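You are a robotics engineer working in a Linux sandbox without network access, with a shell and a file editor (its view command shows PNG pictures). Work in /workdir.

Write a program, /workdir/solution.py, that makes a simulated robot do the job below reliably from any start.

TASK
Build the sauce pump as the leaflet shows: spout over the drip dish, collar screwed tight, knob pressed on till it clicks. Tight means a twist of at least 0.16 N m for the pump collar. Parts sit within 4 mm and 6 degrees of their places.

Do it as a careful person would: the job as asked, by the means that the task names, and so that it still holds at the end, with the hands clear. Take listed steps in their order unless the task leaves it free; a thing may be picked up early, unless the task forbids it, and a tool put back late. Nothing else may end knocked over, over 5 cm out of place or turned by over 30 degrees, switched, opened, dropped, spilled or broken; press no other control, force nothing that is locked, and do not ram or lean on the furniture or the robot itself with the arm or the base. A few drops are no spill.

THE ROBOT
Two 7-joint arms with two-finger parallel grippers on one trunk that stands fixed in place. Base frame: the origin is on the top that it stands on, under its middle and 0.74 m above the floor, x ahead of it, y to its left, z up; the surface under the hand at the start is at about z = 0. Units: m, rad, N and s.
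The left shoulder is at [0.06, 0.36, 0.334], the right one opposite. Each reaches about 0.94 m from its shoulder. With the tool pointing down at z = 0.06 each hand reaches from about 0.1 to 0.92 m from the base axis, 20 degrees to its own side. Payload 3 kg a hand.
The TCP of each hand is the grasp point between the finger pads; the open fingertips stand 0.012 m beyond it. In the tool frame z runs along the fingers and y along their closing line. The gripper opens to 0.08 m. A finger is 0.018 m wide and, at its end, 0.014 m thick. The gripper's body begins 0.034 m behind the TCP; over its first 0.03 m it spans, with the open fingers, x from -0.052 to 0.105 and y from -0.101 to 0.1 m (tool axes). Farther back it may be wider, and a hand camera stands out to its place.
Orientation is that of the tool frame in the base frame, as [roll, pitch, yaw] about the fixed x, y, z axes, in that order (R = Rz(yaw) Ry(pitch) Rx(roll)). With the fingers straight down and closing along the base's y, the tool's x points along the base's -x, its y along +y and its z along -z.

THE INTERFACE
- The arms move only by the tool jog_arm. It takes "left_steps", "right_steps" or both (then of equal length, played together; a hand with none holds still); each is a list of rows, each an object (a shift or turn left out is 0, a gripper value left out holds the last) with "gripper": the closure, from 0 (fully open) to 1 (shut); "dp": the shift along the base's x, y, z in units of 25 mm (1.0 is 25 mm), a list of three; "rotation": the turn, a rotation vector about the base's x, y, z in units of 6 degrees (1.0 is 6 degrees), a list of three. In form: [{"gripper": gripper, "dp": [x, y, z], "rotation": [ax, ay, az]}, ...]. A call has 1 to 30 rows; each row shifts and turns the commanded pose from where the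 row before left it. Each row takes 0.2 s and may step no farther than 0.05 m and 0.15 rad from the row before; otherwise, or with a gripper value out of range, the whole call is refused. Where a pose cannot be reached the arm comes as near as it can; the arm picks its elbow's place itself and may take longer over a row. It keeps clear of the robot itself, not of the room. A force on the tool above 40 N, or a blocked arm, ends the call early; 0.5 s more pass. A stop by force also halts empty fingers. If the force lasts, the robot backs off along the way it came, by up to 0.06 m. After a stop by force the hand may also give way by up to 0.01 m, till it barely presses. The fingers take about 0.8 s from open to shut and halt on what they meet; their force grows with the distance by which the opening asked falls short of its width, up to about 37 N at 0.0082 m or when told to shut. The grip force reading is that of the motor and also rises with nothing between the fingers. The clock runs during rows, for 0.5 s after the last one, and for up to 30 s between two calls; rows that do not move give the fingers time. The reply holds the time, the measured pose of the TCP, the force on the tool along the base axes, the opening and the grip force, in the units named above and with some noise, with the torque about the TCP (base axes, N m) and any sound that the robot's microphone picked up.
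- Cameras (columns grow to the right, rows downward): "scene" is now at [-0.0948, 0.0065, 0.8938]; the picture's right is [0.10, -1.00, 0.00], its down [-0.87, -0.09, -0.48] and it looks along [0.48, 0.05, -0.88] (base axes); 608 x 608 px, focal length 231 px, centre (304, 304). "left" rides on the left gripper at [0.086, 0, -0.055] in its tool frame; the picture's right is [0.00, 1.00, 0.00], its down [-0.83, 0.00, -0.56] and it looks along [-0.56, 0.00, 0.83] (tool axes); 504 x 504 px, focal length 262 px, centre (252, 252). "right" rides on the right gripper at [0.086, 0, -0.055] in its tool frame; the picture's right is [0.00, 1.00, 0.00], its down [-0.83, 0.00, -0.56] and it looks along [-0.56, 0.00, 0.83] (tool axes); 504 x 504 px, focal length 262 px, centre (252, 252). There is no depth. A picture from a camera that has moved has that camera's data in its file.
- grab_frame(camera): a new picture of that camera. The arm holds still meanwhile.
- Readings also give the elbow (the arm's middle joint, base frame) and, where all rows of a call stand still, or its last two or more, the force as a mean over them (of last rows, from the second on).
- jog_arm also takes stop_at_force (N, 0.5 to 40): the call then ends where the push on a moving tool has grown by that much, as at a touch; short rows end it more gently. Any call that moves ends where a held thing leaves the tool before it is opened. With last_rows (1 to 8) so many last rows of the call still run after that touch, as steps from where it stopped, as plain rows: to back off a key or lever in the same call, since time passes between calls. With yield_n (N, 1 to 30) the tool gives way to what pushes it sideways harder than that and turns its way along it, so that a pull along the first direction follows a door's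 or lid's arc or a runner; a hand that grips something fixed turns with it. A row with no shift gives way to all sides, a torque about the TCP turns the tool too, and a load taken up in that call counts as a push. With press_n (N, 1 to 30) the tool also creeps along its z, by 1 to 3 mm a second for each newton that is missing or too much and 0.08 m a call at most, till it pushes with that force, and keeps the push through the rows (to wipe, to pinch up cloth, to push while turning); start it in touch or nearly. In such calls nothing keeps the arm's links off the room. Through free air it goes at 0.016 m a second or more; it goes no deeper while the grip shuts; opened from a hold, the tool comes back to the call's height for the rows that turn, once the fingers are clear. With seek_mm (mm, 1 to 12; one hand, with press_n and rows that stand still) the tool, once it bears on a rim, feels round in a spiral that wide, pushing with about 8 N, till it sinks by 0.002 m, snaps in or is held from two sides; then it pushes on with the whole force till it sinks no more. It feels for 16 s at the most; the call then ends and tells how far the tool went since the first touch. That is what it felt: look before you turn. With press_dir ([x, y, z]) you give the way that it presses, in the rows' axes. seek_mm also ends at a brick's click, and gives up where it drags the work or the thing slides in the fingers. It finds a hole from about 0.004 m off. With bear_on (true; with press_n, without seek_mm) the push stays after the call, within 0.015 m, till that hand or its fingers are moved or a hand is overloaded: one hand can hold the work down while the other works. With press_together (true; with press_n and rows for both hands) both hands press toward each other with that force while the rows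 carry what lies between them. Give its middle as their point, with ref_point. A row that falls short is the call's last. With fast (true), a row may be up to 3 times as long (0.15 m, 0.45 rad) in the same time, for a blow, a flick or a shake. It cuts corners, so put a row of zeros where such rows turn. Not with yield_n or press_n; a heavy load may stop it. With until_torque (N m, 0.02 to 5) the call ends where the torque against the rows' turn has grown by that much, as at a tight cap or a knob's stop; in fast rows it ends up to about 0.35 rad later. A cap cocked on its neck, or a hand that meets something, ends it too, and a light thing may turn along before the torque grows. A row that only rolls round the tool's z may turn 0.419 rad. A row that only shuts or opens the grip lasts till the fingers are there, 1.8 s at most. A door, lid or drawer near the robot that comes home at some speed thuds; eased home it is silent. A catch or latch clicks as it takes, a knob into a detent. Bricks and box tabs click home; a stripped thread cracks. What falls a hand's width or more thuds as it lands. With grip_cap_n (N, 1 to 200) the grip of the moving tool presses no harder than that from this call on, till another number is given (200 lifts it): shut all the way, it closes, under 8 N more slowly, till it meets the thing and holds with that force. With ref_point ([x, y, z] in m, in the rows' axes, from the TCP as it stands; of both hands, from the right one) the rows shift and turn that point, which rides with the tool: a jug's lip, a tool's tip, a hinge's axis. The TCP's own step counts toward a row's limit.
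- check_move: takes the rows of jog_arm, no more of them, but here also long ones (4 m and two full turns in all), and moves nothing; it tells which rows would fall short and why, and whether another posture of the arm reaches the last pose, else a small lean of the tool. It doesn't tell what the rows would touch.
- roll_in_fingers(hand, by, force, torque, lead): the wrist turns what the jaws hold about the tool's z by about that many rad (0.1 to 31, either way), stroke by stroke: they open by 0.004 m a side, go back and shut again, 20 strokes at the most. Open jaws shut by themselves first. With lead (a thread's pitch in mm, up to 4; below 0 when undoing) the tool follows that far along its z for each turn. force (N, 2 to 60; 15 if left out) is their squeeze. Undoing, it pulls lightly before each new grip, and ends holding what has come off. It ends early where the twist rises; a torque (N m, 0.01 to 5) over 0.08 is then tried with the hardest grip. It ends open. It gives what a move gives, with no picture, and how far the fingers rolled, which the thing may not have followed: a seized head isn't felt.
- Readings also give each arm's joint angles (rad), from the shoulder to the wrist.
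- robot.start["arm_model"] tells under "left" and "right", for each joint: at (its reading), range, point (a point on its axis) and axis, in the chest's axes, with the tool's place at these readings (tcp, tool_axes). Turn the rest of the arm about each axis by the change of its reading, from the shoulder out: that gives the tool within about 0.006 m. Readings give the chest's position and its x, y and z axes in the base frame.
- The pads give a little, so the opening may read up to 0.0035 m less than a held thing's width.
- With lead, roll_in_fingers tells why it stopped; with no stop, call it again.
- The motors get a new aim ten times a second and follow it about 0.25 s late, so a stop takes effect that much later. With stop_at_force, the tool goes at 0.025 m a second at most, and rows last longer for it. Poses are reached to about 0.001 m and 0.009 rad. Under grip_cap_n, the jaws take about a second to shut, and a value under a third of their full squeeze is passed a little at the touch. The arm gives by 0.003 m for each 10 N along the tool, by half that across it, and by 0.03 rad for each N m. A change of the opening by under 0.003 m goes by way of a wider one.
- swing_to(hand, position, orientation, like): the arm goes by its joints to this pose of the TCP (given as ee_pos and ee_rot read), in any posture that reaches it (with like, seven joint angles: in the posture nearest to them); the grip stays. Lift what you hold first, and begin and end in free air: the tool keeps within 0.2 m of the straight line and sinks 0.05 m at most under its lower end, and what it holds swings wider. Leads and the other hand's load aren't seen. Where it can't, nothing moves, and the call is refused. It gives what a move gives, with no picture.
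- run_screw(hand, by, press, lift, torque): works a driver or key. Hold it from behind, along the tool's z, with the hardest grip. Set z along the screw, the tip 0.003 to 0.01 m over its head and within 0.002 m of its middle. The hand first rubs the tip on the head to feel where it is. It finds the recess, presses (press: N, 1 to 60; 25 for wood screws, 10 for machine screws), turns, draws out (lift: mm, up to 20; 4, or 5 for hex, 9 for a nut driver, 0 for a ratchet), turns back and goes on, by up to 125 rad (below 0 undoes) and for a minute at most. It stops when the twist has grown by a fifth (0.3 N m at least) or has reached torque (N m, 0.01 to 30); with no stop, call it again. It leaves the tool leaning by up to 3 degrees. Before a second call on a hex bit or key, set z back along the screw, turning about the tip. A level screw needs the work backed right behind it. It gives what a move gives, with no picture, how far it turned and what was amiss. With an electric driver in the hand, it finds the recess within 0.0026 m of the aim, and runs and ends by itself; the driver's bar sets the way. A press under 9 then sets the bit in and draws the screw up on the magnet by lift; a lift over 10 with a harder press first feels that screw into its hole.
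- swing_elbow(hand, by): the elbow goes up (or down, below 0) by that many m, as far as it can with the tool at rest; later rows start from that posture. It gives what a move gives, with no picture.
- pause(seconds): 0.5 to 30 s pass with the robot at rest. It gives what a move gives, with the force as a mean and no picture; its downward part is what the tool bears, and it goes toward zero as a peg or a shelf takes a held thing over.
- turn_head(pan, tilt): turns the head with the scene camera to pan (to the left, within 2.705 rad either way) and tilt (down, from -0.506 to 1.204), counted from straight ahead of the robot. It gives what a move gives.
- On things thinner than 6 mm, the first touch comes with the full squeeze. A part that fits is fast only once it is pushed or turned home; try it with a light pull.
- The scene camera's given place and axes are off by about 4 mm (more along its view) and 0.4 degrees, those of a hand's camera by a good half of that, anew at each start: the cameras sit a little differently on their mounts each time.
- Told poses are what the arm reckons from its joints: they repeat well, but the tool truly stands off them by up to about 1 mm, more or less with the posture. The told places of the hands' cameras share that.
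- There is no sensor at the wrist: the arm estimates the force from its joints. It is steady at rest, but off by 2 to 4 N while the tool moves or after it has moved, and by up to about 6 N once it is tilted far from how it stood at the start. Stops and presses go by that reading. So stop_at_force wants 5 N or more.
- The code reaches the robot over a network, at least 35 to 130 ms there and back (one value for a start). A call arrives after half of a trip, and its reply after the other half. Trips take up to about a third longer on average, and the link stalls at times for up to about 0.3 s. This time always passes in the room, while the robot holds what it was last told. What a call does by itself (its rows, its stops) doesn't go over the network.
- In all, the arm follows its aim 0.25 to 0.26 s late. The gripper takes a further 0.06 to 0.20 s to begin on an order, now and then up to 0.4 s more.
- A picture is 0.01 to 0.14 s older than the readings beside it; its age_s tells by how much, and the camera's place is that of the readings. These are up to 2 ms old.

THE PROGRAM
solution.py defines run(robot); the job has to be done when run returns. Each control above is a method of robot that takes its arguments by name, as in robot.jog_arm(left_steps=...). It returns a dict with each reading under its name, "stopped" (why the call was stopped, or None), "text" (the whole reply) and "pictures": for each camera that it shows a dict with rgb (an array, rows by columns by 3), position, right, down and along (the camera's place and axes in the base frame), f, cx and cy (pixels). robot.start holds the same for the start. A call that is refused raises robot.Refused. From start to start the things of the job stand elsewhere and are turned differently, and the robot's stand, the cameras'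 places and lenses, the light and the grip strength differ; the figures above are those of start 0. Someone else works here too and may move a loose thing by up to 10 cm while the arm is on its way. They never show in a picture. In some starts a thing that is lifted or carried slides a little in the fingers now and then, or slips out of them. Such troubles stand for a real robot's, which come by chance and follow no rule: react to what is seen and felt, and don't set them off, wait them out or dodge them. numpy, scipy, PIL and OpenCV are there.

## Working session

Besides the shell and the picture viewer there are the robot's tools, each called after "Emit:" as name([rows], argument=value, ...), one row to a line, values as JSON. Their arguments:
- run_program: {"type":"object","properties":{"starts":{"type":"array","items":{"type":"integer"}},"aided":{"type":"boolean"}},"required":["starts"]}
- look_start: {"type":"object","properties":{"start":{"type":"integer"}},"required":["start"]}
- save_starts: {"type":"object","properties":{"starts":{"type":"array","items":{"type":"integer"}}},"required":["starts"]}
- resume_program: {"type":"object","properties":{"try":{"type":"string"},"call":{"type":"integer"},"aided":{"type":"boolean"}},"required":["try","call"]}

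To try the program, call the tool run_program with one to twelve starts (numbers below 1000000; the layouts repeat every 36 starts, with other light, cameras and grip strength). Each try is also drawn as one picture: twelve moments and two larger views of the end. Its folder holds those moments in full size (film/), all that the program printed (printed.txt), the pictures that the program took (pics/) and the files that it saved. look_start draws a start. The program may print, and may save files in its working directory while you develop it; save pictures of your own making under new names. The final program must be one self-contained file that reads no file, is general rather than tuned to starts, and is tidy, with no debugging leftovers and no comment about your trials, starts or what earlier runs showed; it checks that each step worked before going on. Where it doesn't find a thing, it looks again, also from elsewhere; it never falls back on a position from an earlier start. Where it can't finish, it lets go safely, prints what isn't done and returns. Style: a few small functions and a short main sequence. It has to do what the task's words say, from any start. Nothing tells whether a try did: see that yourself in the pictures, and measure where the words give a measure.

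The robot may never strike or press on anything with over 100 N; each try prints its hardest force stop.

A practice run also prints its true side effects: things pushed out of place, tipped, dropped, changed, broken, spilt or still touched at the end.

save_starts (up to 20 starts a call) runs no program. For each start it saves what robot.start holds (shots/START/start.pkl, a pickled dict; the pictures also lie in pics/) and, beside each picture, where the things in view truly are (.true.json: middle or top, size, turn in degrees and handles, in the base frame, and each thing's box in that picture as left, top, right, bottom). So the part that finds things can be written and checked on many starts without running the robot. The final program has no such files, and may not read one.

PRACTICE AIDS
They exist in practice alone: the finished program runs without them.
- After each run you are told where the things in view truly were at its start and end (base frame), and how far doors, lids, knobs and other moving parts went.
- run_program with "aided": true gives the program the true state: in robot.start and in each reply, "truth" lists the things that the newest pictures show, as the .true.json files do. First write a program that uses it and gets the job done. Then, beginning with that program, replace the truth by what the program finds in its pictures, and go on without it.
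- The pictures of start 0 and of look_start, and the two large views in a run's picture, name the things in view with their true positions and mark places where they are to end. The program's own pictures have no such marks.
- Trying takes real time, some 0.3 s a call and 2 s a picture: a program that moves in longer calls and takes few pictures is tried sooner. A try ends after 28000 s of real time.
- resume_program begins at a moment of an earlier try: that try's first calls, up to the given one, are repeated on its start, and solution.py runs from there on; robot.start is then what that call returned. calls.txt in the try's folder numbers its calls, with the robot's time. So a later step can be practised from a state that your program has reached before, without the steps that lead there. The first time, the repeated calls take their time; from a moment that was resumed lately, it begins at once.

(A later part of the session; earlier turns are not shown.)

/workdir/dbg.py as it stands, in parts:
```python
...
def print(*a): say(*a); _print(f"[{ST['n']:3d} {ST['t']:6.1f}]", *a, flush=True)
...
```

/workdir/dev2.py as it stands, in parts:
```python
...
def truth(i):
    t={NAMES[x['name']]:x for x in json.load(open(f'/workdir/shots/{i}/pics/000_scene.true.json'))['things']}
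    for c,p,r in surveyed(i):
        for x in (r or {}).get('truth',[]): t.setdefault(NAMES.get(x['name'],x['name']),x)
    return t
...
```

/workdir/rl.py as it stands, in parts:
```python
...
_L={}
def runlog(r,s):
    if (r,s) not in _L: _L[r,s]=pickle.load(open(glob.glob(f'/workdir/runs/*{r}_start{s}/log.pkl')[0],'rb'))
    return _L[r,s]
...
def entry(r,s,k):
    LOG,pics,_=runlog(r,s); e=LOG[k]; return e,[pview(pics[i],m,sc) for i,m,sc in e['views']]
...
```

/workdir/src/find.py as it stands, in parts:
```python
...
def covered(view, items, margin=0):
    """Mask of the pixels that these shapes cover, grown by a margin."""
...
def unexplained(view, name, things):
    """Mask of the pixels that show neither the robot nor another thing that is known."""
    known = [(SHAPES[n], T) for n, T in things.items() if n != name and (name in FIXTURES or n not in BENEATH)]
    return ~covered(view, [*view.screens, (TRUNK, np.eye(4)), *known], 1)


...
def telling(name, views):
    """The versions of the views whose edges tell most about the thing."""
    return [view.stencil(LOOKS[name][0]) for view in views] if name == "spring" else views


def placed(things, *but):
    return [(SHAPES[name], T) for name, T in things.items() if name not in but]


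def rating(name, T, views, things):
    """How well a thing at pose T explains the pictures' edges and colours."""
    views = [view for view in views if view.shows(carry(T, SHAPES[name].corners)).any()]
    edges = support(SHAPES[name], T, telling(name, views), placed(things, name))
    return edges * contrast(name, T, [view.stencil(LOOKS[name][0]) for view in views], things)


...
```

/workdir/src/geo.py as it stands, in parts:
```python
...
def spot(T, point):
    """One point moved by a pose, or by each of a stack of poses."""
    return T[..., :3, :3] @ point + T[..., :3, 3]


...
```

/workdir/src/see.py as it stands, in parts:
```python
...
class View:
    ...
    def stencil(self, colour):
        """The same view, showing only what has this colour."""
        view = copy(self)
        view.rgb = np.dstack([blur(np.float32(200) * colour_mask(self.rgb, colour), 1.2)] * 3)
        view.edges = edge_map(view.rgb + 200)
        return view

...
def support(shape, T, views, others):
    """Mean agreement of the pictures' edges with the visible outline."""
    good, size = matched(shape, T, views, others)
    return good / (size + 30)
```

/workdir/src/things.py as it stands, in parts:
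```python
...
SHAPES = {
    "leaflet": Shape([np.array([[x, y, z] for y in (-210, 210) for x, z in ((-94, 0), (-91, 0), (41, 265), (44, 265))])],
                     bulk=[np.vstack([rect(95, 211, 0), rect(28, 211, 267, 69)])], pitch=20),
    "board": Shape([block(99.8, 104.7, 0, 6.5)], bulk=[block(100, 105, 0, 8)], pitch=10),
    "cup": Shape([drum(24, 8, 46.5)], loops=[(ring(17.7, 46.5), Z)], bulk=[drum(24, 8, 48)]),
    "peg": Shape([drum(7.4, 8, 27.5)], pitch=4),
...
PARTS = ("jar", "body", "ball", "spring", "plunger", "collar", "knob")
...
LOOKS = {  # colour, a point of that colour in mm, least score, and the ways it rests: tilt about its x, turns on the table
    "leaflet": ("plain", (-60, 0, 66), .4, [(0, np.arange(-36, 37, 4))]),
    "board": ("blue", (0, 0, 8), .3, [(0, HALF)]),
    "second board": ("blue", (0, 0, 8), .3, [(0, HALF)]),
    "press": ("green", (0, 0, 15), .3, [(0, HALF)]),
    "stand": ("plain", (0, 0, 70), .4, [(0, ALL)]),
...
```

```bash
cd /workdir && cat src/job.py; cat build.sh; cat ed.py; cat lg
```

```text
# ---------------------------------------------------------------- looking round

VANTAGES = [((.42, .25, .36), 120, 15), ((.33, -.08, .34), 80, 10), ((.25, .18, .36), 0, 30), ((.33, .44, .34), -80, 15)]


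def park(bench):
    for arm in sorted(bench.arms, key=lambda arm: -norm(arm.q - PARK)):
        bench.travel(arm, PARK)


def survey(bench, wander):
    """Pictures of the whole table from both hands, from the usual vantages or from others."""
    views = []
    if bench.things:
        park(bench)
    bench.things["unseen"] = np.eye(4)
    try:
        park(bench)
        for arm, side in zip(bench.arms, (1, -1)):
            bench.grip(arm, .08)
            for eye, azimuth, lean in VANTAGES:
                eye = np.multiply(eye, [1, side, 1]) + wander * RANDOM.uniform(-1, 1, (8, 3)) * [.1, .1, .02]
                attitude = spin(Z, side * azimuth + wander * RANDOM.uniform(-70, 70, 8)) @ spin(Y, lean) @ DOWN
                track, cost = bench.postures(arm, (shift(eye) @ attitude @ shift(-LENS[:3, 3]))[:, None])
                if cost.min() < np.inf:
                    bench.travel(arm, track[cost.argmin(), 0])
                    views.append(bench.look(arm))
            bench.travel(arm, PARK)
    finally:
        del bench.things["unseen"]
    return views


def take_stock(bench, needed):
    """Find what stands on the table, looking again from elsewhere until the stand and the needed part are found."""
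    views, things = [], bench.things
    for wander in (0, 1, 1):
        views += survey(bench, wander or bench.mishaps > 1)
        stays = lambda n: n in things and n not in PARTS and support(SHAPES[n], things[n], views, placed(things, n)) > .35
        names = [name for name in LOOKS if name not in bench.built and not stays(name)]
        for name in names:
            things.pop(name, None)
        for name in names:
            misled = lambda T: sum(n == name and norm(T[:3, 3] - at) < .015 for n, at in bench.empty)
            found = sorted(search(name, views, things), key=misled)
            if found:
                things[name] = found[0]
            if found and name == "stand":
                calibrate(bench.arms, views, things)
                for part in bench.built:
                    things[part] = seat(SEATS[part].host, things[SEATS[part].host], 1000 * things[part][2, 3])
        if needed in things and "stand" in things:
            return
    raise Trouble(f"the {needed if 'stand' in things else 'stand'} can't be found")


def reach(bench, paths, price=0):
    """Bring the handier arm to the end of the easiest of these paths of tool poses, the other one parked; gives the arm."""
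    price = price + np.where(tool_room(gripper(80), None, paths[:, -1], bench.obstacles()) > .008, 0, np.inf)
    plans = [(arm, *bench.postures(arm, paths)) for arm in bench.arms]
    plans = [(arm, track[:, -1], cost + price + .5 * norm((track[:, -1] - arm.q) * SWEEP, axis=1)) for arm, track, cost in plans]
    arm, postures, cost = min(plans, key=lambda plan: plan[2].min())
    if cost.min() == np.inf:
        raise Trouble("no hand gets near enough")
    bench.travel(bench.other(arm), PARK)
    bench.travel(arm, postures[cost.argmin()])
    return arm


def peer(bench, point, tilt, past=()):
    """A close view of a point, that many degrees off the upright, and if possible from another side than the past views."""
    eyes = shift(point) @ spin(Z, ROUND) @ spin(Y, -tilt) @ shift((.13 + tilt / 1000) * Z)
    price = sum(2 * np.maximum(unit(eyes[:, :2, 3] - point[:2]) @ unit(view.T[:2, 3] - point[:2]), 0) for view in past)
    return bench.look(reach(bench, (eyes @ spin(Y, 25) @ DOWN @ shift(-LENS[:3, 3]))[:, None], price))


def sight(bench, name, arm):
    """Fit a loose part afresh from close by; one that isn't there any more is forgotten."""
    old, views = bench.things.pop(name), [bench.look(arm)]
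    far = .003 if bench.other(arm).load else .01
    T = refit(name, old, views, bench.things, (.003, .003, .001, .03, .03, .08), (far, far, .001, .03, .03, 25 * far))
    least = .06 if name == "spring" else 1.1 * LOOKS[name][2]
    clear = support(SHAPES[name], T, views, placed(bench.things)) > .6 and name != "ball"
    if not (clear or bench.other(arm).load or rating(name, T, views, bench.things) > least):
        bench.empty.append((name, old[:3, 3]))
        raise Trouble(f"the {name} isn't where it was")
    bench.things[name] = rested(name, T, bench.things) if name == "ball" else T


def sight_built(bench, name, views):
    """The pose of the stand, or of a part built onto it, as these close views show it."""
    shape, others, T = SHAPES[name], placed(bench.things, name), bench.things[name]
    if name == "plunger":
        T = seat("body", sight_built(bench, "body", views), SEATS[name].rest)
    T = fit(shape, T, views, others, SNUG, 5, hub=0 * X)
    good, size = matched(shape, T, views, others)
    if good < .25 * size - 20:
        raise Trouble(f"the {name} isn't seen in its place")
    return T


def sight_load(bench, arm):
    """See how the part sits in the fingers; gives the view."""
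    view, (name, pose, width, _) = bench.look(arm), arm.load
    T = refit(name, arm.T @ pose, [view], bench.things, (.001, .0007, .001, .01, .02, .03),
              (.005, .0007, .008, .015, .15, .04), arm.T, inv(pose)[:3, 3])
    if arm.opening < .004 and (width > 4 or support(SHAPES[name], T, [view], []) < .25):
        arm.load = None
        raise Trouble(f"the {name} has slipped out of the fingers")
    arm.load = arm.load._replace(pose=inv(arm.T) @ T)
    view.screens += arm.held()
    return view


# ---------------------------------------------------------------- handling

def move(bench, arm, T, force=15):
    """Glide through what should be free air."""
    stopped = bench.glide(arm, T, stop_at_force=force)
    if stopped or norm(gap(arm.T, T)[:3]) > .006:
        raise Trouble(f"the {arm.hand} hand {'was ' + stopped if stopped else 'fell short'}")


def let_go(bench, arm):
    """Open the fingers a little and draw back."""
    bench.grip(arm, arm.opening + .011)
    arm.load = None
    bench.glide(arm, arm.T @ shift(-.07 * Z), stop_at_force=20)


def dislodge(bench, name):
    """Shove a part that lies too hemmed in to be grasped toward free table."""
    paths, price = shoves(bench, name)
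    if len(paths):
        arm = reach(bench, paths, price)
        end, start = paths[norm(gap(arm.T, paths[:, -1]), axis=1).argmin(), [0, 3]]
        bench.grip(arm, 0)
        bench.glide(arm, start, stop_at_force=8)
        bench.glide(arm, end, stop_at_force=12)
        move(bench, arm, arm.T @ shift(-.07 * Z))
        del bench.things[name]


def approach(bench, name):
    """Bring an open hand in front of a part; gives the arm and the grasp."""
    for _ in range(4):
        for margin in MARGINS:
            if plan := choose(bench, name, margin):
                break
        else:
            if bench.mishaps and not any(arm.load for arm in bench.arms):
                dislodge(bench, name)
            raise Trouble(f"no hand can take hold of the {name}")
        (arm, grasp, posture), before = plan, bench.things[name]
        if not bench.other(arm).load:
            bench.travel(bench.other(arm), PARK)
        bench.grip(arm, grasp.opening / 1000)
        bench.travel(arm, posture)
        sight(bench, name, arm)
        hand, tool = gripper(grasp.opening), bench.things[name] @ inv(before) @ grasp.tool
        tool = shift(Z * max(0, .0012 - hand.lowest(tool))) @ tool
        room = tool_room(hand, None, backed(tool[None], [0, .012, .025, .04, .055]), bench.obstacles()).min()
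        if room > min(margin, .001) - .0015 and norm(gap(grasp.tool, tool) / [.01, .01, .01, .15, .15, .15]) < 1:
            return arm, grasp._replace(tool=tool)
    raise Trouble(f"the {name} doesn't keep its place")


def pick(bench, name):
    """Take up a part from the table, or out of the other hand; gives the arm."""
    arm, grasp = approach(bench, name)
    move(bench, arm, grasp.tool @ shift(-.055 * Z))
    bench.glide(arm, grasp.tool, stop_at_force=10)
    if norm(gap(arm.T, grasp.tool)[:3]) > .006:
        raise Trouble(f"the hand is blocked on its way to the {name}")
    bench.grip(arm, 0)
    if not -5 < 1000 * arm.opening - grasp.grip.width < 3:
        raise Trouble(f"the fingers missed the {name}")
    giver, T = bench.other(arm), bench.things.pop(name)
    arm.load = grasp.grip._replace(pose=shift(Z * (inv(arm.T) @ grasp.tool)[2, 3]) @ grasp.grip.pose)
    if giver.load:
        let_go(bench, giver)
        bench.travel(giver, PARK)
    else:
        bench.taken_from = T
        sight_load(bench, arm)
        seated = norm((T - bench.things["stand"])[:2, 3]) < .025
        move(bench, arm, shift(Z * (SEATS[name].stages[0][1] / 1000 - T[2, 3] if seated else .06)) @ arm.T, 25)
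    return arm


def pass_on(bench, arm):
    """Let the other hand take the held part by its top; gives that arm."""
    sight_load(bench, arm)
    bench.travel(arm, offering(bench, arm))
    sight_load(bench, arm)
    bench.things[arm.load.name] = arm.T @ arm.load.pose
    return pick(bench, arm.load.name)


def hover(bench, arm, goals, rise):
    """Carry the held part over the handiest of the goal poses; gives that goal."""
    sight_load(bench, arm)
    cost, goal, posture = set_down(bench, arm, arm.load, goals, rise)
    if cost == np.inf:
        raise Trouble(f"the {arm.load.name} can't be set down as it is held")
    bench.travel(arm, posture)
    return goal


def put_back(bench, arm):
    """Set the held part down where it was found, as it lay or upright."""
    name, T = arm.load.name, bench.taken_from
    place = spot(T, SHAPES[name].middle) * [1, 1, 0]
    upright = shift(place + Z * floor_height(bench.things, place[None])[0]) @ spin(Z, ROUND)
    goal = hover(bench, arm, np.concatenate([T[None], upright]), .06)
    sight_load(bench, arm)
    move(bench, arm, shift(.05 * Z) @ goal @ inv(arm.load.pose))
    bench.glide(arm, shift(-.001 * Z) @ goal @ inv(arm.load.pose), pace=.003, stop_at_force=6)
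    let_go(bench, arm)
    bench.things[name] = goal


# ---------------------------------------------------------------- building

Seat = namedtuple("Seat", "host stages rest turns")
SEATS = {  # what a part sits on; over what, and at which heights in mm, it is lined up on its way down and then let go;
    # the height at which it rests; and how it may be turned there
    "stand": Seat(None, [], 0, ONE),
    "jar": Seat("stand", [("stand", 125), ("stand", 105), ("stand", 15)], 15, (0, 180)),
    "body": Seat("jar", [("jar", 150), ("jar", 42), ("jar", 27)], 27, ONE),
    "ball": Seat("body", [("body", 195), ("body", 180), ("body", 171)], 30, ROUND),
    "spring": Seat("body", [("body", 197), ("body", 173), ("body", 158), ("body", 125)], 35, ROUND),
    "plunger": Seat("body", [("body", 190), ("body", 173), ("body", 158), ("body", 110)], 110, ROUND),
    "collar": Seat("body", [("plunger", 236), ("plunger", 204), ("body", 173), ("body", 162)], 162, ROUND),
    "knob": Seat("plunger", [("plunger", 236), ("plunger", 219), ("plunger", 203)], 202, ROUND),
}
TIGHT = 154  # the collar's height in mm when it is screwed home
IN_BORE = {"ball": (13, (0, 4), .6), "spring": (76, (11.8, 9.8, 13.8), .3)}  # the ring of light that shows each down the bore


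def seat(host, T, height, turns=0):
    """Upright poses at that height in line with the top of the host, which has pose T."""
    top = SHAPES[host].corners[:, 2].max()
    at = spot(T, top * Z) + Z * ((height - SEATS[host].rest) / 1000 - top)
    return shift(at) @ spin(Z, heading(T) + np.array(turns))


def targets(bench, name):
    """The poses in which a part may be let go, and how far above them it is first lined up."""
    (_, first), *_, (host, last) = SEATS[name].stages
    return seat(host, bench.things[host], last, SEATS[name].turns), (first - last) / 1000


def nearest(arm, tools):
    return tools[norm(gap(arm.T, tools)[:, 3:], axis=1).argmin()]


def descend(bench, arm):
    """Ease the held part into its seat, pecking in a widening spiral round a rim in the way; tells whether it got there."""
    (_, stages, _, turns), jams, views = SEATS[arm.load.name], Counter(), []
    for (host, above), (_, below) in zip(stages, stages[1:]):
        for lift in (0, *[.003] * 15):
            views = views[:1] + [sight_load(bench, arm)]
            T = nearest(arm, seat(host, sight_built(bench, host, views), below, turns) @ inv(arm.load.pose))
            T = shift(spot(turn(2.4 * jams[host] * Z), .0008 * jams[host] ** .5 * X)) @ T
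            if norm(gap(arm.T, T)[3:]) > .25:
                return False
            held = (arm.T @ arm.load.pose - T @ arm.load.pose)[2, 3]
            move(bench, arm, shift(Z * (held + lift)) @ T)
            bench.glide(arm, shift(-.001 * Z) @ T, pace=.0015, stop_at_force=6)
            if arm.T[2, 3] - T[2, 3] < np.clip((above - below) / 5000, .0022, .008):
                break
            jams[host] += 1
        else:
            return False
    return True


def clicked(bench, arm):
    """Press the knob on; tells whether its click was heard."""
    bench.jog(arm, [{}] * 5, press_n=10, press_dir=[0, 0, -1])
    return "snap" in bench.heard or "click" in bench.heard


def insert(bench, arm):
    """Put the held part into its seat, drawing it back and lining it up anew where it doesn't go in."""
    name = arm.load.name
    for _ in range(2):
        hover(bench, arm, *targets(bench, name))
        bench.heard = ""
        if descend(bench, arm) and (name != "knob" or clicked(bench, arm)):
            return
        move(bench, arm, shift(Z * (SEATS[name].stages[0][1] / 1000 - (arm.T @ arm.load.pose)[2, 3])) @ arm.T, 25)
    raise Trouble(f"the {name} doesn't go in")


def confirm(bench, name, height, views=()):
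    """See that a part sits in its place; one that is seen a little beside it is noted there."""
    things, host = bench.things, SEATS[name].host
    things[name] = place = seat(host, things[host], height)
    if name in IN_BORE:
        *rings, least = IN_BORE[name]
        seen = ridge(peer(bench, spot(things[host], .14 * Z), 0), things[host], *rings) > least
    else:
        views = [*views, peer(bench, spot(place, SHAPES[name].corners[:, 2].max() * Z), 55, views)]
        place = seat(host, sight_built(bench, host, views), height)
        things[name] = refit(name, place, views, things, SNUG, (.004, .004, .003, .04, .04, .04), hub=0 * X)
        seen = support(SHAPES[name], things[name], views, placed(things, name)) > 1.4 * LOOKS[name][2]
    if not seen:
        del things[name]
        raise Trouble(f"the {name} isn't seen in its place")
    if np.abs(gap(place, things[name]) / [.007, .007, .0035, .1, .1, .1]).max() > 1:
        raise Trouble(f"the {name} doesn't sit in its place")


def landed(bench, name):
    """Has a part that got lost fallen into its place? A knob that has must still be pressed on."""
    with suppress(Trouble):
        confirm(bench, name, SEATS[name].rest)
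        return name != "knob"


def install(bench, name):
    """Take up a part, pass it to the other hand if it lay awkwardly, and build it in."""
    arm = pick(bench, name)
    if not arm.load.final:
        arm = pass_on(bench, arm)
    insert(bench, arm)
    let_go(bench, arm)
    confirm(bench, name, SEATS[name].rest, [bench.look(arm)])


def straddle(bench):
    """Bring an open, upright hand down round the collar as far as the plunger's rod allows; gives the arm."""
    above = lambda body: seat("body", body, 181, ROUND) @ DOWN
    arm = reach(bench, backed(above(bench.things["body"]), [0, .035, .07]))
    bench.grip(arm, .058)
    for height in (.045, .005):
        T = nearest(arm, above(sight_built(bench, "body", [bench.look(arm)])))
        move(bench, arm, shift(Z * max(height, arm.T[2, 3] - T[2, 3] - .01)) @ T)
        move(bench, arm, shift(Z * height) @ T)
    bench.glide(arm, shift(-.005 * Z) @ T, pace=.001, stop_at_force=5)
    move(bench, arm, shift(.0005 * Z) @ arm.T)
    return arm


def tighten(bench, name):
    """Screw the collar down till a fresh grip meets nearly twice the twist that is asked; undo one that binds early."""
    arm, turned = straddle(bench), 0
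    for _ in range(4):
        reply = bench.call("roll_in_fingers", hand=arm.hand, by=22, force=30, torque=.3)
        turned += reply["fingers rolled"]
        if "twist" in str(reply["stopped"]) and reply["fingers rolled"] < .2:
            break
    else:
        raise Trouble("the collar doesn't get tight")
    let_go(bench, arm)
    try:
        confirm(bench, name, TIGHT, [bench.look(arm)])
    except Trouble:
        bench.call("roll_in_fingers", hand=straddle(bench).hand, by=-np.clip(turned, 1, 20).item(), force=30, torque=1)
        raise


# ---------------------------------------------------------------- the job

def recover(bench):
    """After a mishap: draw the empty hands out of the clutter and put down what is held."""
    for arm in sorted(bench.arms, key=lambda arm: bool(arm.load)):
        try:
            if arm.load:
                bench.things.pop(arm.load.name, None)
                bench.travel(bench.other(arm), PARK)
                put_back(bench, arm)
        except Trouble:
            if arm.load:
                bench.glide(arm, shift(-Z * (tool_room(arm.shape(), arm.load, arm.T[None], [])[0] + .001)) @ arm.T, stop_at_force=6)
        if arm.load or norm(arm.q - PARK) > .1 and (arm.T[2, 3] < .15 or bench.room(arm, arm.q[None]) < .015):
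            let_go(bench, arm)


def persist(bench, step, name):
    """Try a step until it has worked, taking stock anew where that is needed; tells whether it did work."""
    for bench.mishaps in range(9):
        try:
            if bench.mishaps and name not in bench.things and SEATS[name].host in bench.things and landed(bench, name):
                return True
            if name not in bench.things or "stand" not in bench.things or bench.mishaps > 1:
                take_stock(bench, name)
            step(bench, name)
            return True
        except Trouble as trouble:
            print(f"Mishap: {trouble}.")
            recover(bench)
    return False


def raise_hands(bench):
    rows = {f"{arm.hand}_steps": [{"dp": [0, 0, (.4 - arm.T[2, 3]) / .025 / 6]}] * 6 for arm in bench.arms}
    bench.call("jog_arm", **rows)


def run(robot):
    bench = Bench(robot)
    steps = [(install, name) for name in PARTS[:-1]] + [(tighten, "collar"), (install, "knob")]
    raise_hands(bench)
    while steps and persist(bench, *steps[0]):
        bench.built.append(steps.pop(0)[1])
    with suppress(Trouble):
        park(bench)
    for step, name in steps:
        print(f"Not done: {step.__name__} the {name}.")
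#!/bin/bash
cd /workdir; cat src/{geo,shape,things,see,find,arm,bench,plan,job}.py "$@" > solution.py; python3 -c "import ast;ast.parse(open('/workdir/solution.py').read())"; wc -l solution.py
def rep(f,old,new):
    s=open(f'/workdir/src/{f}.py').read(); assert s.count(old)==1,(f,old[:60],s.count(old)); open(f'/workdir/src/{f}.py','w').write(s.replace(old,new))
def between(f,a,b,new):
    s=open(f'/workdir/src/{f}.py').read(); i=s.index(a); j=s.index(b,i+1) if b else len(s); open(f'/workdir/src/{f}.py','w').write(s[:i]+new+s[j:])
#!/bin/bash
# lg run start from to [grep]
sed -e 's/stopped in row \([0-9]*\) ([a-z]* hand): the \([a-z]*\) .*\(now\|got\|one\)/STOP\1 \2/' -e "s/{'\([a-z_]*\)': /{\1 /" -e 's/stop_at_force/saf/; s/grip_cap_n/cap/; s/jog_arm/jog/; s/  */ /g; s/\[ /[/g; s/ \]/]/g; s/\(\.[0-9][0-9][0-9]\)[0-9]*/\1/g; s/\[0 0 0\]//; s/sight_/s_/' runs/*$1_start$2/full.txt | awk -v a=${3:-0} -v b=${4:-9999} '{ if ($0 ~ /^\[[0-9]+ /) n=substr($1,2)+0; if (n>=a && n<=b) print }' | grep -E "${5:-.}" | cut -c1-${W:-190}
```

```bash
cd /workdir && cat dbg.py; cat rl.py; cat ev1.py; cat evall.sh; cat ev2.py; cat dev2.py; nproc
```

```text
# ================================================================ DEV ONLY
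import pickle, time, traceback
np.set_printoptions(precision=4, suppress=True, linewidth=160)
NAMES = {'pump stand':'stand','sauce jar':'jar','pump body':'body','valve ball':'ball','pump spring':'spring','pump plunger':'plunger','pump collar':'collar','pump knob':'knob','pump leaflet':'leaflet','press base':'press'}
LOG, ST = [], {'truth': {}, 't': 0, 'n': 0, 'pics': []}
_print, FULL = print, open('full.txt', 'w')
def say(*a): _print(f"[{ST['n']:3d} {ST['t']:6.1f}]", *a, file=FULL, flush=True)
def print(*a): say(*a); _print(f"[{ST['n']:3d} {ST['t']:6.1f}]", *a, flush=True)
def _truth(r):
    if r.get('truth'):
        ST['truth'] = {NAMES.get(x['name'], x['name']): x for x in r['truth']}
_call = Bench.call
def call(self, control, **k):
    ST['n'] += 1
    if ST['t'] > 1300: raise SystemExit('dev time cap')
    r = _call(self, control, **k); ST['t'] = r.get('t', ST['t'])
    rows = k.get('left_steps') or k.get('right_steps') or []
    d = np.sum([x.get('dp', [0, 0, 0]) for x in rows], 0) * 25 if rows else ''
    hand = 'L' if 'left_steps' in k or k.get('hand') == 'left' else 'R'; a = self.arms[hand == 'R']
    opts = {x: y for x, y in k.items() if 'steps' not in x and x not in ('position', 'orientation', 'like', 'hand')}
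    heard = [l for l in r['text'].splitlines() if l.startswith('heard')]
    say('   ', hand, control, len(rows) or '', np.round(d, 1) if rows else '', rows[0].get('gripper', '') if rows else '', opts or '', '->', (a.T[:3, 3] * 1000).round(1), f'w{a.opening*1000:.1f}', 'F', np.round(r[a.hand + '_ft_force'], 1), r['stopped'] or '', heard or '')
    return r
Bench.call = call
def look(self, arm):
    ST['n'] += 1
    r = self.robot.grab_frame(camera=arm.hand); _truth(r); p = r['pictures'][arm.hand]
    view = View(p, arm); arm.bias = gap(arm.told, view.tool); o = self.other(arm); view.screens += [(o.shape(), o.T)] if o.load else []; view.idx = len(ST['pics'])
    ST['pics'].append(dict({k: v for k, v in p.items() if k != 'rgb'}, png=cv2.imencode('.png', p['rgb'])[1], hand=arm.hand, opening=arm.opening, truth=ST['truth'], told=arm.told, call=ST['n']))
    return view
Bench.look = look
def versus(name, T):
    x = ST['truth'].get(name)
    if not x or T is None: return ''
    c = carry(T, SHAPES[name].corners); mid = spot(T, SHAPES[name].middle)
    return f"| err {((mid - x['centre']) * 1000).round(1)} tilt {np.degrees(np.arccos(np.clip(T[2,2],-1,1))):.1f}/{x['tilt']} yaw {heading(T):.0f}/{x['yaw']}"
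_refit = refit
def refit(name, T, views, things, tight, loose, axes=np.eye(4), hub=None):
    P = _refit(name, T, views, things, tight, loose, axes, hub); g = gap(T @ shift(SHAPES[name].middle), P @ shift(SHAPES[name].middle))
    LOG.append(dict(kind=traceback.extract_stack()[-2].name, name=name, T=T, P=P, views=[(v.idx, v.arm.mount, [(n, S) for (s, S) in v.screens[1:] for n in SHAPES if SHAPES[n] is s]) for v in views], things=dict(things), tight=tight, loose=loose, axes=axes, hub=hub))
    say(f"#{len(LOG)-1}", LOG[-1]['kind'], name, 'moved', (g[:3] * 1000).round(1), np.degrees(g[3:]).round(1), f"sup {support(SHAPES[name], P, telling(name, views), placed(things, name)):.2f} " + (f"rat {rating(name, P, views, things):.2f}" if LOG[-1]['kind']=='sight' else ''), versus(name, P))
    return P
_search = search
def search(name, views, things):
    f = _search(name, views, things); say('search', name, len(f), f[0][:3, 3] if f else '', versus(name, f[0]) if f else ''); return f
_choose = choose
def choose(bench, name, margin):
    t0 = time.process_time(); p = _choose(bench, name, margin)
    say('choose', name, margin, f'{time.process_time()-t0:.1f}s', p and (p[0].hand, 'axis', p[1].tool[:3, 2].round(2), 'open', p[1].opening, 'final' if p[1].grip.final else 'PASS', round(float(p[1].cost), 2))); return p
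_sb = sight_built
def sight_built(bench, name, views):
    P = _sb(bench, name, views); T = bench.things[name]
    LOG.append(dict(kind='sight_built', name=name, T=T, P=P, views=[(v.idx, v.arm.mount, [(n, S) for (s, S) in v.screens[1:] for n in SHAPES if SHAPES[n] is s]) for v in views], things=dict(bench.things)))
    say(f"#{len(LOG)-1}", 'sight_built', name, 'moved', (gap(T, P)[:3] * 1000).round(1), f"sup {support(SHAPES[name], P, views, placed(bench.things, name)):.2f}", versus(name, P)); return P
_ridge = ridge
def ridge(view, T, height, radii):
    say('ridge', 'pic', view.idx, {n: round(float(_ridge(view, T, *v[:2])), 2) for n, v in IN_BORE.items()}); return _ridge(view, T, height, radii)
_persist = persist
def persist(bench, step, name):
    say('=====', step.__name__, name); ST['bench'] = bench
    try: return _persist(bench, step, name)
    finally: ST.setdefault('states', []).append((ST['n'], step.__name__, name, dict(bench.things), [a.mount for a in bench.arms]))
_run = run
def run(robot):
    _truth(robot.start)
    try: _run(robot)
    except BaseException: print(traceback.format_exc())
    finally:
        import resource; print('END cpu', round(time.process_time()), 'MB', resource.getrusage(0).ru_maxrss // 1000); pickle.dump((LOG, ST['pics'], ST.get('states')), open('log.pkl', 'wb'))
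import os; os.environ['OMP_NUM_THREADS']=os.environ['OPENBLAS_NUM_THREADS']='1'
exec(open('/workdir/dev2.py').read())
_L={}
def runlog(r,s):
    if (r,s) not in _L: _L[r,s]=pickle.load(open(glob.glob(f'/workdir/runs/*{r}_start{s}/log.pkl')[0],'rb'))
    return _L[r,s]
def pview(pic,mount=np.eye(4),screens=()):
    c=Cam(pic['hand']); c.mount=mount; c.opening=pic['opening']
    v=View(dict(pic,rgb=cv2.imdecode(pic['png'],1)),c); v.screens+= [(SHAPES[n],T) for n,T in screens]; v.truth=pic['truth']; return v
def entry(r,s,k):
    LOG,pics,_=runlog(r,s); e=LOG[k]; return e,[pview(pics[i],m,sc) for i,m,sc in e['views']]
if __name__=='__main__' and sys.argv[0].endswith('rl.py'):
    I=[]
    for a in sys.argv[1:]:
        r,s,ks=a.split(':')
        for k in ks.split(','):
            raw=k.endswith('r'); st=k.endswith('s'); k=int(k.rstrip('rs')); e,V=entry(r,s,k); v=V[-1]; sh=SHAPES[e['name']]
            if st: v=v.stencil(LOOKS[e['name']][0])
            im=draw(v,[] if raw else [(sh,e['P'])],float(os.environ.get('S',1.6)),(spot(e['P'],sh.middle),420)).astype(np.uint8)
            cv2.putText(im,f'{s}#{k}',(5,20),0,.6,(0,255,255),2); I.append(im)
    grid(I,min(len(I),int(os.environ.get('N',3))))
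import os; os.environ['OMP_NUM_THREADS']=os.environ['OPENBLAS_NUM_THREADS']='1'
exec(open('dev2.py').read()); cv2.setNumThreads(1)
def err(n,T,t):
    c=spot(T,SHAPES[n].middle if n!='body' else np.array([.021,0,.07])); return norm(c-t['centre'])*1000
for i in map(int,sys.argv[1:]):
    V,cams=sviews(i); t=truth(i); W={}; out=[]; t0=time.time()
    for n in LOOKS:
        F=search(n,V,W)
        if not F: out.append(f'{n}:NONE'); continue
        sc=rating(n,F[0],V,W); other=[rating(n,T,V,W) for T in F if norm(spot(T,SHAPES[n].middle)-spot(F[0],SHAPES[n].middle))>.02]
        W[n]=F[0]
        if n=='stand': calibrate(list(cams.values()),V,W)
        e=err(n,W[n],t[n]) if n in t else -1
        if 'board' in n: e=min(norm(W[n][:2,3]-t[m]['centre'][:2]) for m in('jar board','parts board','pump jar board','pump parts board') if m in t)*1000
        if n in('cup','peg'): e=0
        if e>4 or other or sc<1.3*LOOKS[n][2]: out.append(f"{n} {sc:.2f}/{max(other+[0]):.2f} {e:.0f}{'!!' if e>5 else ''}")
    print(i,round(time.time()-t0),' | '.join(out).replace('0.','.'),flush=True)
    pickle.dump((W,{h:c.mount for h,c in cams.items()}),open(f"fits/{i}.pkl","wb"))
(python3 ev1.py $(seq 0 2 35) > ev_a.txt 2>&1 &) ; python3 ev1.py $(seq 1 2 35) > ev_b.txt 2>&1; while pgrep -f ev1.py >/dev/null; do sleep 2; done
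cat ev_a.txt ev_b.txt | sort -n | python3 -c "
import sys,re,collections,numpy as np
D=collections.defaultdict(list);T=[]
for l in sys.stdin:
    if not l[0].isdigit(): print(l);continue
    T.append(int(l.split()[1]))
    bad=' '.join(m.group(0) for m in re.finditer(r'\w+ -?\.\d+/\.\d+ -?\d+!!|\w+:NONE',l))
    if bad: print(l.split()[0],bad)
    for m in re.finditer(r'(\w+) (\.\d+)/(\.\d+) (-?\d+)(!!)?',l):
        if not m.group(5): D[m.group(1)].append((float(m.group(2)),float(m.group(3)),int(m.group(4))))
for k,v in D.items(): v=np.array(v); print(k,'true',np.sort(v[:,0])[:4],np.median(v[:,0]),'false',np.sort(v[:,1])[-4:],'margin',np.sort(v[:,0]-v[:,1])[:3].round(2),'err',v[:,2].mean().round(1))
print(np.mean(T))"
# offline planner test on the fitted worlds with a teleporting robot
import os; os.environ['OMP_NUM_THREADS']=os.environ['OPENBLAS_NUM_THREADS']='1'
exec(open('dev2.py').read()); cv2.setNumThreads(1)
NS=[0]
def swing(self,arm,a,b): arm.q=b; arm.told=arm.form(b)[0]; NS[0]+=1
Bench.swing=swing
def tele(arm,T): q,ok=arm.solve(T[None],arm.q[None],rounds=15); arm.q=q[0]; arm.told=T; return ok[0]
def deg(c): return round(float(np.degrees(np.arccos(np.clip(c,-1,1)))))
def plan_for(b,n):
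    for k,j in enumerate(MARGINS):
        p=choose(b,n,j)
        if p: return p,k
    raise Trouble('NOGRASP')
for i in map(int,sys.argv[1:]):
    b=Bench(Fake(i)); W,M=pickle.load(open(f'fits/{i}.pkl','rb')); out=[]; t0=time.time()
    for a in b.arms: swing(b,a,0,PARK)
    b.things.update({n:rested(n,T,W) for n,T in W.items()})
    for n in PARTS:
        t1=time.time(); NS[0]=0; txt=n[:2]+':'
        if n in os.environ.get('ONLY',n):
          try:
            (a,g,q),k=plan_for(b,n); b.travel(b.other(a),PARK); a.opening=g.opening/1000; b.travel(a,q); tele(a,g.tool); a.opening=g.grip.width/1000
            a.load=g.grip; del b.things[n]; tele(a,shift(.06*Z)@a.T); txt+=f"{a.hand[0]}{deg(-g.tool[2,2])}{'j'*k} c{g.cost:.1f}"
            if not g.grip.final:
                b.travel(a,offering(b,a)); b.things[n]=a.T@a.load.pose; txt+=f' PASS z{inv(g.grip.pose)[2,3]*1000:.0f} th{deg(-g.grip.pose[2,2])} lean{deg(b.things[n][2,2])} '; o=a
                (a,g,q),k=plan_for(b,n); a.opening=g.opening/1000; b.travel(a,q); tele(a,g.tool); a.opening=g.grip.width/1000
                a.load=g.grip; del b.things[n]; o.load=None; o.opening+=.011; tele(o,o.T@shift(-.07*Z)); b.travel(o,PARK); txt+=f"{a.hand[0]}{deg(-g.tool[2,2])}{'j'*k} c{g.cost:.1f}"
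            c,goal,q2=set_down(b,a,a.load,*targets(b,n)); b.travel(a,q2); T=goal@inv(g.grip.pose); tele(a,T); a.load=None; a.opening+=.01; tele(a,T@shift(-.07*Z))
            txt+=f">{deg(-T[2,2])*int(np.sign(T[2,0]+1e-6))}+{c:.1f} s{NS[0]}"+(f' {time.time()-t1:.0f}s' if time.time()-t1>6 else '')
          except Trouble as e: txt+=f' TROUBLE {e}'; [swing(b,a,0,PARK) for a in b.arms]; [setattr(a,'load',None) for a in b.arms]
          out.append(txt)
        b.things[n]=seat(SEATS[n].host,b.things[SEATS[n].host],SEATS[n].rest)
    print(i,f'{time.time()-t0:.0f}s',' | '.join(out),flush=True)
if sys.argv[1:] and "ev2" in sys.argv[0]: import resource; print("MB",resource.getrusage(0).ru_maxrss//1000)
import pickle,json,glob,time,sys,os
for f in os.environ.get('SRC','geo shape things see find arm bench plan job').split(): exec(compile(open(f'/workdir/src/{f}.py').read(),f+'.py','exec'))
np.set_printoptions(precision=4,suppress=True,linewidth=160)
class Fake:
    class Refused(Exception): pass
    def __init__(s,i): s.start=pickle.load(open(f'/workdir/shots/{i}/start.pkl','rb'))
class Cam:
    def __init__(s,hand): s.hand=hand; s.mount=np.eye(4); s.opening=.08
NAMES={'pump stand':'stand','sauce jar':'jar','pump body':'body','valve ball':'ball','pump spring':'spring','pump plunger':'plunger','pump collar':'collar','pump knob':'knob','pump leaflet':'leaflet','pump parts board':'parts board','pump jar board':'jar board','press base':'press'}
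def surveyed(i): return pickle.load(open(glob.glob(f'/workdir/runs/00[6-9]_start{i}/survey.pkl')[0],'rb'))
def truth(i):
    t={NAMES[x['name']]:x for x in json.load(open(f'/workdir/shots/{i}/pics/000_scene.true.json'))['things']}
    for c,p,r in surveyed(i):
        for x in (r or {}).get('truth',[]): t.setdefault(NAMES.get(x['name'],x['name']),x)
    return t
def sviews(i,cams=None):
    cams=cams or {h:Cam(h) for h in('left','right')}
    return [View(p,cams[c]) for c,p,r in surveyed(i)[1:9]],cams
def draw(v,items,s=3,box=None,col=(255,0,255)):
    im=cv2.resize(v.rgb[...,::-1].astype(np.uint8),None,fx=s,fy=s,interpolation=cv2.INTER_CUBIC)
    for sh,T in items:
        p,n,l,_=v.outline(sh,T,[o for o in items if o[0] is not sh],np.zeros(1))
        for (x,y),(a,b) in zip(v.pixels(p)*s-.5,n):
            cv2.line(im,(int((x-2*b)*16),int((y+2*a)*16)),(int((x+2*b)*16),int((y-2*a)*16)),col,1,cv2.LINE_AA,4)
    if box is not None:
        c,w=box; c=v.pixels(np.array(c)[None])[0]*s
        im=cv2.getRectSubPix(im,(w,w),tuple(map(float,c)))
    return im[::-1,::-1].copy()
def grid(I,n,path='/workdir/v/a.png'):
    I=list(I)
    while len(I)%n: I.append(I[0]*0)
    cv2.imwrite(path,np.vstack([np.hstack(I[k:k+n]) for k in range(0,len(I),n)]))
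2
```

```bash
cd /workdir && ls runs | tail -50 | tr '\n' ' '; cat > t30.py <<'E'
exec(open('rl.py').read())
import re
rows=[]
for d in sorted(glob.glob('runs/03[0-9]_start*')):
    if not os.path.exists(d+'/log.pkl'): continue
    r,s=re.match(r'runs/(\d+)_start(\d+)',d).groups()
    LOG,pics,_=runlog(r,s)
    for k,e in enumerate(LOG):
        if e['kind'] not in sys.argv[1].split(','): continue
        e,V=entry(r,s,k); n=e['name']; P=e['P']; W=e['things']; x=V[-1].truth.get(n) or V[0].truth.get(n)
        err=norm(spot(P,SHAPES[n].middle)-x['centre'])*1000 if x else -1
        st=[v.stencil(LOOKS[n][0]) for v in V]
        ins=[[100]]
        for v in st: ins.append(v.rgb[covered(v,[(SHAPES[n],P)])&unexplained(v,n,W),0])
        ins=np.concatenate(ins)
        rows.append((n,round(err,1),round(support(SHAPES[n],P,telling(n,V),placed(W,n)),2),round(rating(n,P,V,W),2),round(ins.mean()/200,2),len(ins),r,s,k))
    _L.clear()
for n in PARTS:
    R=[r for r in rows if r[0]==n]
    good=[r for r in R if 0<=r[1]<4.5]
    if good: print(n,len(good),'good: sup',np.sort([r[2] for r in good])[:5],'rat',np.sort([r[3] for r in good])[:5],'inside',np.sort([r[4] for r in good])[:5])
    for r in R:
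        if not 0<=r[1]<4.5: print('   ',*r[1:])
E
python3 t30.py confirm
```

```text
009_start34 009_start35 010_start7 011_start7 012_start7 013_start7 014_start7 015_start7 016_start7 017_start7 018_start7 019_start1 019_start7 020_start7 021_start3 021_start7 022_start2 022_start3 023_start2 023_start40 023_start50 023_start66 024_start50 025_start50 026_start2 027_start2 027_start45 027_start46 027_start54 028_start101 028_start103 028_start77 028_start80 028_start85 028_start88 028_start92 028_start94 029_start101 030_start101 031_start101 032_start92 033_start92 034_start108 034_start109 034_start114 034_start119 034_start120 034_start123 034_start125 034_start127 jar 8 good: sup [0.53 0.7  0.73 0.75 0.76] rat [0.49 0.65 0.67 0.68 0.69] inside [0.66 0.88 0.89 0.9  0.91]
    375.3 0.58 0.06 0.01 594 034 119 4
    482.1 0.63 0.03 0.0 274 034 119 10
    560.7 0.56 0.15 0.08 255 034 119 48
    561.3 0.65 0.16 0.07 309 034 119 50
    322.2 0.55 0.22 0.16 99 034 127 4
    238.3 0.64 0.04 0.0 399 034 127 14
body 7 good: sup [0.64 0.65 0.66 0.71 0.72] rat [0.48 0.48 0.54 0.55 0.57] inside [0.63 0.67 0.67 0.67 0.69]
    117.2 0.41 0.3 0.65 92 034 127 101
    268.8 0.44 0.03 0.0 173 034 127 104
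    110.4 0.39 0.2 0.31 270 034 127 178
    117.4 0.4 0.2 0.29 261 034 127 180
    204.6 0.36 0.2 0.48 548 034 127 182
plunger 7 good: sup [0.46 0.5  0.5  0.52 0.52] rat [0.35 0.36 0.38 0.43 0.45] inside [0.65 0.72 0.74 0.75 0.78]
collar 13 good: sup [0.71 0.74 0.74 0.75 0.75] rat [0.62 0.63 0.65 0.65 0.66] inside [0.77 0.79 0.8  0.81 0.82]
knob 6 good: sup [0.6  0.68 0.76 0.79 0.83] rat [0.55 0.65 0.73 0.75 0.79] inside [0.86 0.89 0.9  0.9  0.92]
```

```bash
cd /workdir && python3 t30.py sight
```

```text
jar 18 good: sup [0.3  0.37 0.45 0.46 0.48] rat [0.13 0.29 0.35 0.43 0.44] inside [0.03 0.6  0.6  0.64 0.71]
    379.1 0.66 0.27 0.16 10 034 119 5
    311.6 0.73 0.4 0.3 2 034 127 5
    321.4 0.68 0.26 0.15 205 034 127 6
    316.5 0.65 0.04 0.0 147 034 127 7
    323.6 0.69 0.25 0.14 97 034 127 8
body 20 good: sup [0.58 0.65 0.68 0.69 0.71] rat [0.26 0.27 0.28 0.32 0.33] inside [0.62 0.65 0.67 0.67 0.68]
    263.1 0.26 0.04 0.02 299 034 127 102
ball 7 good: sup [0.2  0.36 0.42 0.44 0.5 ] rat [0.12 0.26 0.29 0.33 0.38] inside [0.36 0.49 0.49 0.51 0.56]
spring 7 good: sup [0.1  0.22 0.3  0.41 0.47] rat [0.06 0.19 0.27 0.36 0.44] inside [0.39 0.75 0.76 0.77 0.86]
    4.9 0.17 0.14 0.75 2373 034 120 28
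    5.4 0.13 0.1 0.75 2506 034 125 28
plunger 8 good: sup [0.64 0.64 0.65 0.67 0.69] rat [0.26 0.39 0.5  0.51 0.53] inside [0.4  0.62 0.62 0.62 0.73]
collar 7 good: sup [0.74 0.77 0.78 0.84 0.86] rat [0.66 0.71 0.72 0.73 0.73] inside [0.67 0.77 0.83 0.84 0.88]
knob 11 good: sup [0.64 0.66 0.74 0.74 0.74] rat [0.6  0.63 0.67 0.67 0.68] inside [0.82 0.83 0.83 0.84 0.87]
```

```bash
cd /workdir && grep -n "install knob" runs/034_start125/full.txt; W=200 ./lg 034 125 0 9999 | sed -n '/install knob/,$p' | grep -v "search" | head -90
```

```text
237:[204  488.9] ===== install knob
[204 488.9] ===== install knob
[204 488.9] choose knob 0.003 0.8s ('left', 'axis', array([-0.4 , -0.3 , -0.87]), 'open', 56, 'final', 0.94)
[205 494.6] R swing_to -> [431.8 -359.2 644.5] w77.4 F [1.8 -0.5 0.9] 
[206 497.6] L swing_to -> [81.1 -198.4 82.6] w56.0 F [0.7 1.5 0.5] 
[207 497.6] #65 sight knob moved [1.6 -0.6 0.4] [-0.3 -0.3 0.] sup 0.74 rat 0.68 | err [1.1 0.3 -0.1] tilt 0.5/0 yaw 7/33.0
[208 499.0] L jog 1 [-4.4 -4.2 -12.4] {saf 15} -> [77.6 -201.6 70.6] w56.0 F [-1.6 -0.3 0.2] 
[209 500.6] L jog 3 [-22.6 -17.3 -48.1] {saf 10} -> [69.7 -207.4 54.2] w56.0 F [-0.5 1.4 1.8] 
[209 500.6] Mishap: the hand is blocked on its way to the knob.
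[210 501.7] L jog 1  0.162 -> [69.7 -207.3 54.1] w67.0 F [-0.9 1.1 1.8] 
[211 505.1] L jog 4 [27.7 21.3 60.6] {saf 20} -> [97.7 -185.9 115.4] w67.0 F [-1.7 -0.6 -1.2] 
[211 505.1] choose knob 0.003 0.9s ('left', 'axis', array([-0.37, -0.33, -0.87]), 'open', 56, 'final', 1.48)
[212 507.0] L jog 1  0.300 -> [97.7 -186. 115.1] w56.0 F [-1.4 -0.2 -1.1] 
[213 509.3] L swing_to -> [81.3 -195.9 82.9] w56.0 F [-0.3 -0.1 -0.6] 
[214 509.3] #66 sight knob moved [0. -0.2 0.6] [-0.2 0.2 -0.] sup 0.74 rat 0.67 | err [1.1 0.1 0.5] tilt 0.6/0 yaw 7/33.0
[215 510.8] L jog 1 [-5.3 -4. -12.8] {saf 15} -> [75. -200.4 71.4] w56.0 F [0. 0.5 0.5] 
[216 513.1] L jog 3 [-19.9 -18.6 -48.2] {saf 10} -> [62.7 -213. 38.9] w56.0 F [-0.6 0.8 1.5] 
[216 513.1] Mishap: the hand is blocked on its way to the knob.
[217 514.1] L jog 1  0.162 -> [62.3 -212.9 39.] w67.0 F [-1.9 1. 1.5] 
[218 517.6] L jog 4 [26.4 23.9 60.2] {saf 20} -> [89. -188.6 98.9] w67.0 F [-1.9 -0.4 -0.1] 
[219 521.2] L swing_to -> [432.1 359.5 644.7] w67.0 F [-0.6 -0.6 -0.3] 
[220 522.2] L jog 1  0.0 -> [432.3 359.3 644.5] w80.0 F [0. 0. 1.1] 
[221 524.5] L swing_to -> [451. 304.9 275.7] w80.0 F [-0.6 0. 1.8] 
[223 527.4] L swing_to -> [455.5 -34.4 399.] w80.0 F [-0.8 0.3 0.2] 
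[224 528.9] L swing_to -> [469.7 -147. 262.1] w80.0 F [-1.6 1.1 1.2] 
[226 531.9] L swing_to -> [341.6 90.8 281.8] w80.0 F [-1.7 0.8 0.1] 
[228 534.1] L swing_to -> [344.1 429.9 258.5] w80.0 F [0. -0.7 0.1] 
[230 536.5] L swing_to -> [432.7 358.2 643.8] w80.0 F [0.9 1.6 0.3] 
[231 537.3] R jog 1  0.0 -> [431.7 -359.3 644.5] w77.4 F [-0.3 -1.3 0.9] 
[232 539.4] R swing_to -> [400.6 -299.5 302.3] w77.4 F [0.5 0.8 2.4] 
[234 541.5] R swing_to -> [461.4 7.6 361.6] w77.4 F [1. -2.6 1.8] 
[235 542.7] R swing_to -> [441.8 79.5 286.3] w77.4 F [0.6 -1.1 2.] 
[237 544.7] R swing_to -> [403. 1.5 319.3] w77.4 F [0.9 0. 0.3] 
[238 546.0] R swing_to -> [369.7 -153.6 274.3] w77.4 F [-0.8 -1.5 0.5] 
[240 547.9] R swing_to -> [455. -427.9 384.3] w77.4 F [0.7 -0.4 1.6] 
[241 549.1] R swing_to -> [475.4 -503.5 269.7] w77.4 F [-0.4 0.2 1.1] 
[243 550.6] R swing_to -> [420. -517.1 362.5] w77.4 F [0.2 -0.2 -0.1] 
[244 552.8] R swing_to -> [432.2 -359.2 642.5] w77.4 F [1.1 -0.4 0.8] 
[244 552.8] choose knob 0.003 0.8s ('left', 'axis', array([-0.25, -0.44, -0.86]), 'open', 56, 'final', 2.71)
[245 555.7] L jog 1  0.300 -> [432.6 357.9 644.] w56.0 F [-0.9 0.9 1.6] 
[246 557.6] L swing_to -> [510.8 281.9 596.9] w56.0 F [1. 2.6 1.8] 
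[247 559.4] L swing_to -> [484.3 -84.7 303.7] w56.0 F [2.7 2.2 4.2] 
[248 560.9] L swing_to -> [522.9 -147.9 333.6] w56.0 F [2.4 1.1 1.7] 
[249 562.8] L swing_to -> [130.2 -172.7 73.5] w56.0 F [-2. -0.5 1.4] 
[250 564.0] L swing_to -> [70.1 -189.1 83.2] w56.0 F [-0.1 -0.3 0.4] 
[251 564.0] #67 sight knob moved [1. -1.6 0.1] [0.1 -0.1 -0.] sup 0.89 rat 0.86 | err [0.4 -0.5 -0.3] tilt 0.4/0 yaw -5/33.0
[252 565.6] L jog 1 [-3. -7.1 -12.8] {saf 15} -> [68.3 -195.4 69.8] w56.0 F [-0.4 0.2 1.6] 
[253 567.1] L jog 3 [-14.2 -24. -47.4] {saf 10} -> [63.6 -203. 53.9] w56.0 F [-0.4 1.5 1.3] 
[253 567.1] Mishap: the hand is blocked on its way to the knob.
[254 568.1] L jog 1  0.162 -> [63.6 -203. 54.] w67.0 F [0.1 1.3 1.2] 
[255 571.5] L jog 4 [17.8 30.8 60.3] {saf 20} -> [81.6 -172. 114.4] w67.0 F [-1.4 -0.5 0.] 
[256 573.0] L swing_to -> [212.9 -177. 115.6] w67.0 F [-1.9 -0.5 -0.7] 
[257 575.4] L swing_to -> [521.1 -58.8 699.9] w67.0 F [1.4 0.6 1.5] 
[258 577.5] L swing_to -> [433. 359.2 644.] w67.0 F [-0.4 0.7 1.1] 
[259 578.7] L jog 1  0.0 -> [433.7 359.4 643.5] w80.0 F [0. 1. 1.4] 
[260 581.9] L swing_to -> [471.4 290.2 302.2] w80.0 F [1.3 -0.7 2.9] 
[262 584.1] L swing_to -> [497.4 29.6 452.3] w80.0 F [-0.1 2.2 2.2] 
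[263 586.0] L swing_to -> [303.1 -102.6 258.6] w80.0 F [0.7 0. 0.2] 
[265 589.1] L swing_to -> [360.9 76.1 275.2] w80.0 F [-1. 0.4 0.2] 
[267 590.6] L swing_to -> [491.4 226. 414.3] w80.0 F [-1.1 -0.6 0.3] 
[268 592.2] L swing_to -> [459.1 512.8 311.2] w80.0 F [-1.5 -1.3 -0.1] 
[269 593.4] L swing_to -> [422.9 515.3 245.9] w80.0 F [-0.5 0.5 1.4] 
[271 595.6] L swing_to -> [433.3 358.6 644.4] w80.0 F [-0.6 0.1 0.3] 
[272 597.2] R jog 1  0.0 -> [432.2 -359.2 643.7] w77.4 F [0.2 -0.7 2.2] 
[273 599.6] R swing_to -> [525.8 -314.8 300.5] w77.4 F [0.6 -0.7 0.6] 
[275 601.1] R swing_to -> [508.7 -260. 321.7] w77.4 F [1. -0.7 1.] 
[276 603.3] R swing_to -> [403.2 51.5 364.7] w77.4 F [-1.4 0.1 -0.1] 
[277 604.6] R swing_to -> [375.8 85.6 256.] w77.4 F [0.6 -1.8 0.9] 
[279 607.0] R swing_to -> [409.8 -62.7 283.8] w77.4 F [0.6 -0.8 1.8] 
[280 608.3] R swing_to -> [378. -142.6 278.6] w77.4 F [-0.9 -0.6 -0.1] 
[282 610.3] R swing_to -> [397.9 -277.9 299.7] w77.4 F [-0.8 -1.5 1.5] 
[283 612.2] R swing_to -> [419.9 -449.5 258.] w77.4 F [0.6 -0.6 1.5] 
[285 615.1] R swing_to -> [432.4 -359.3 644.2] w77.4 F [0.1 -0.5 0.7] 
[285 615.1] choose knob 0.003 0.8s ('left', 'axis', array([-0.43, -0.3 , -0.85]), 'open', 56, 'final', 2.59)
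[286 618.0] L jog 1  0.300 -> [433.4 358.4 644.2] w56.0 F [-0.7 1.2 1.8] 
[287 621.1] L swing_to -> [84.3 -198.7 82.8] w56.0 F [-0.4 1.2 0.2] 
[288 621.1] #68 sight knob moved [1.1 -0.4 0.5] [1. -0.4 0.] sup 0.74 rat 0.67 | err [1. 0.4 0.4] tilt 0.7/0 yaw -1/33.0
[289 622.6] L jog 1 [-5.3 -5.2 -12.3] {saf 15} -> [78.2 -204. 70.5] w56.0 F [-1.2 -0.3 0.9] 
[290 623.5] L jog 3 [-23.2 -14.8 -47.5] {saf 10} -> [75.5 -205.6 63.3] w56.0 F [-1.5 0. 1.9] 
[290 623.5] Mishap: the hand is blocked on its way to the knob.
[291 624.5] L jog 1  0.162 -> [75.5 -205.7 63.4] w67.0 F [-1.1 0.2 1.4] 
[292 627.9] L jog 4 [29.4 19.3 60.5] {saf 20} -> [104.4 -186.7 123.3] w67.0 F [-3. -1. -0.5] 
[293 631.0] L swing_to -> [431.8 359.6 643.7] w67.0 F [1.1 0.8 0.4] 
[294 632.2] L jog 1  0.0 -> [432.1 359.3 643.7] w80.0 F [0.5 0.3 0.7] 
[295 634.3] L swing_to -> [435.5 412.1 283.2] w80.0 F [0.3 -0.8 1.6] 
[297 636.4] L swing_to -> [368.1 46.8 300.8] w80.0 F [-1.1 0.3 -0.1] 
[298 638.5] L swing_to -> [442.7 -29.5 284.7] w80.0 F [-1.7 0.1 0.7] 
[300 641.7] L swing_to -> [323.6 128.3 282.9] w80.0 F [-1.4 1.3 1.2] 
[302 643.6] L swing_to -> [429.5 352.8 274.4] w80.0 F [-0.4 0.1 0.2] 
[304 645.8] L swing_to -> [432.9 358.8 644.4] w80.0 F [0.1 1.2 -0.1] 
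[305 646.6] R jog 1  0.0 -> [432.4 -359.4 644.1] w77.4 F [-0.5 -0.9 2.2] 
```

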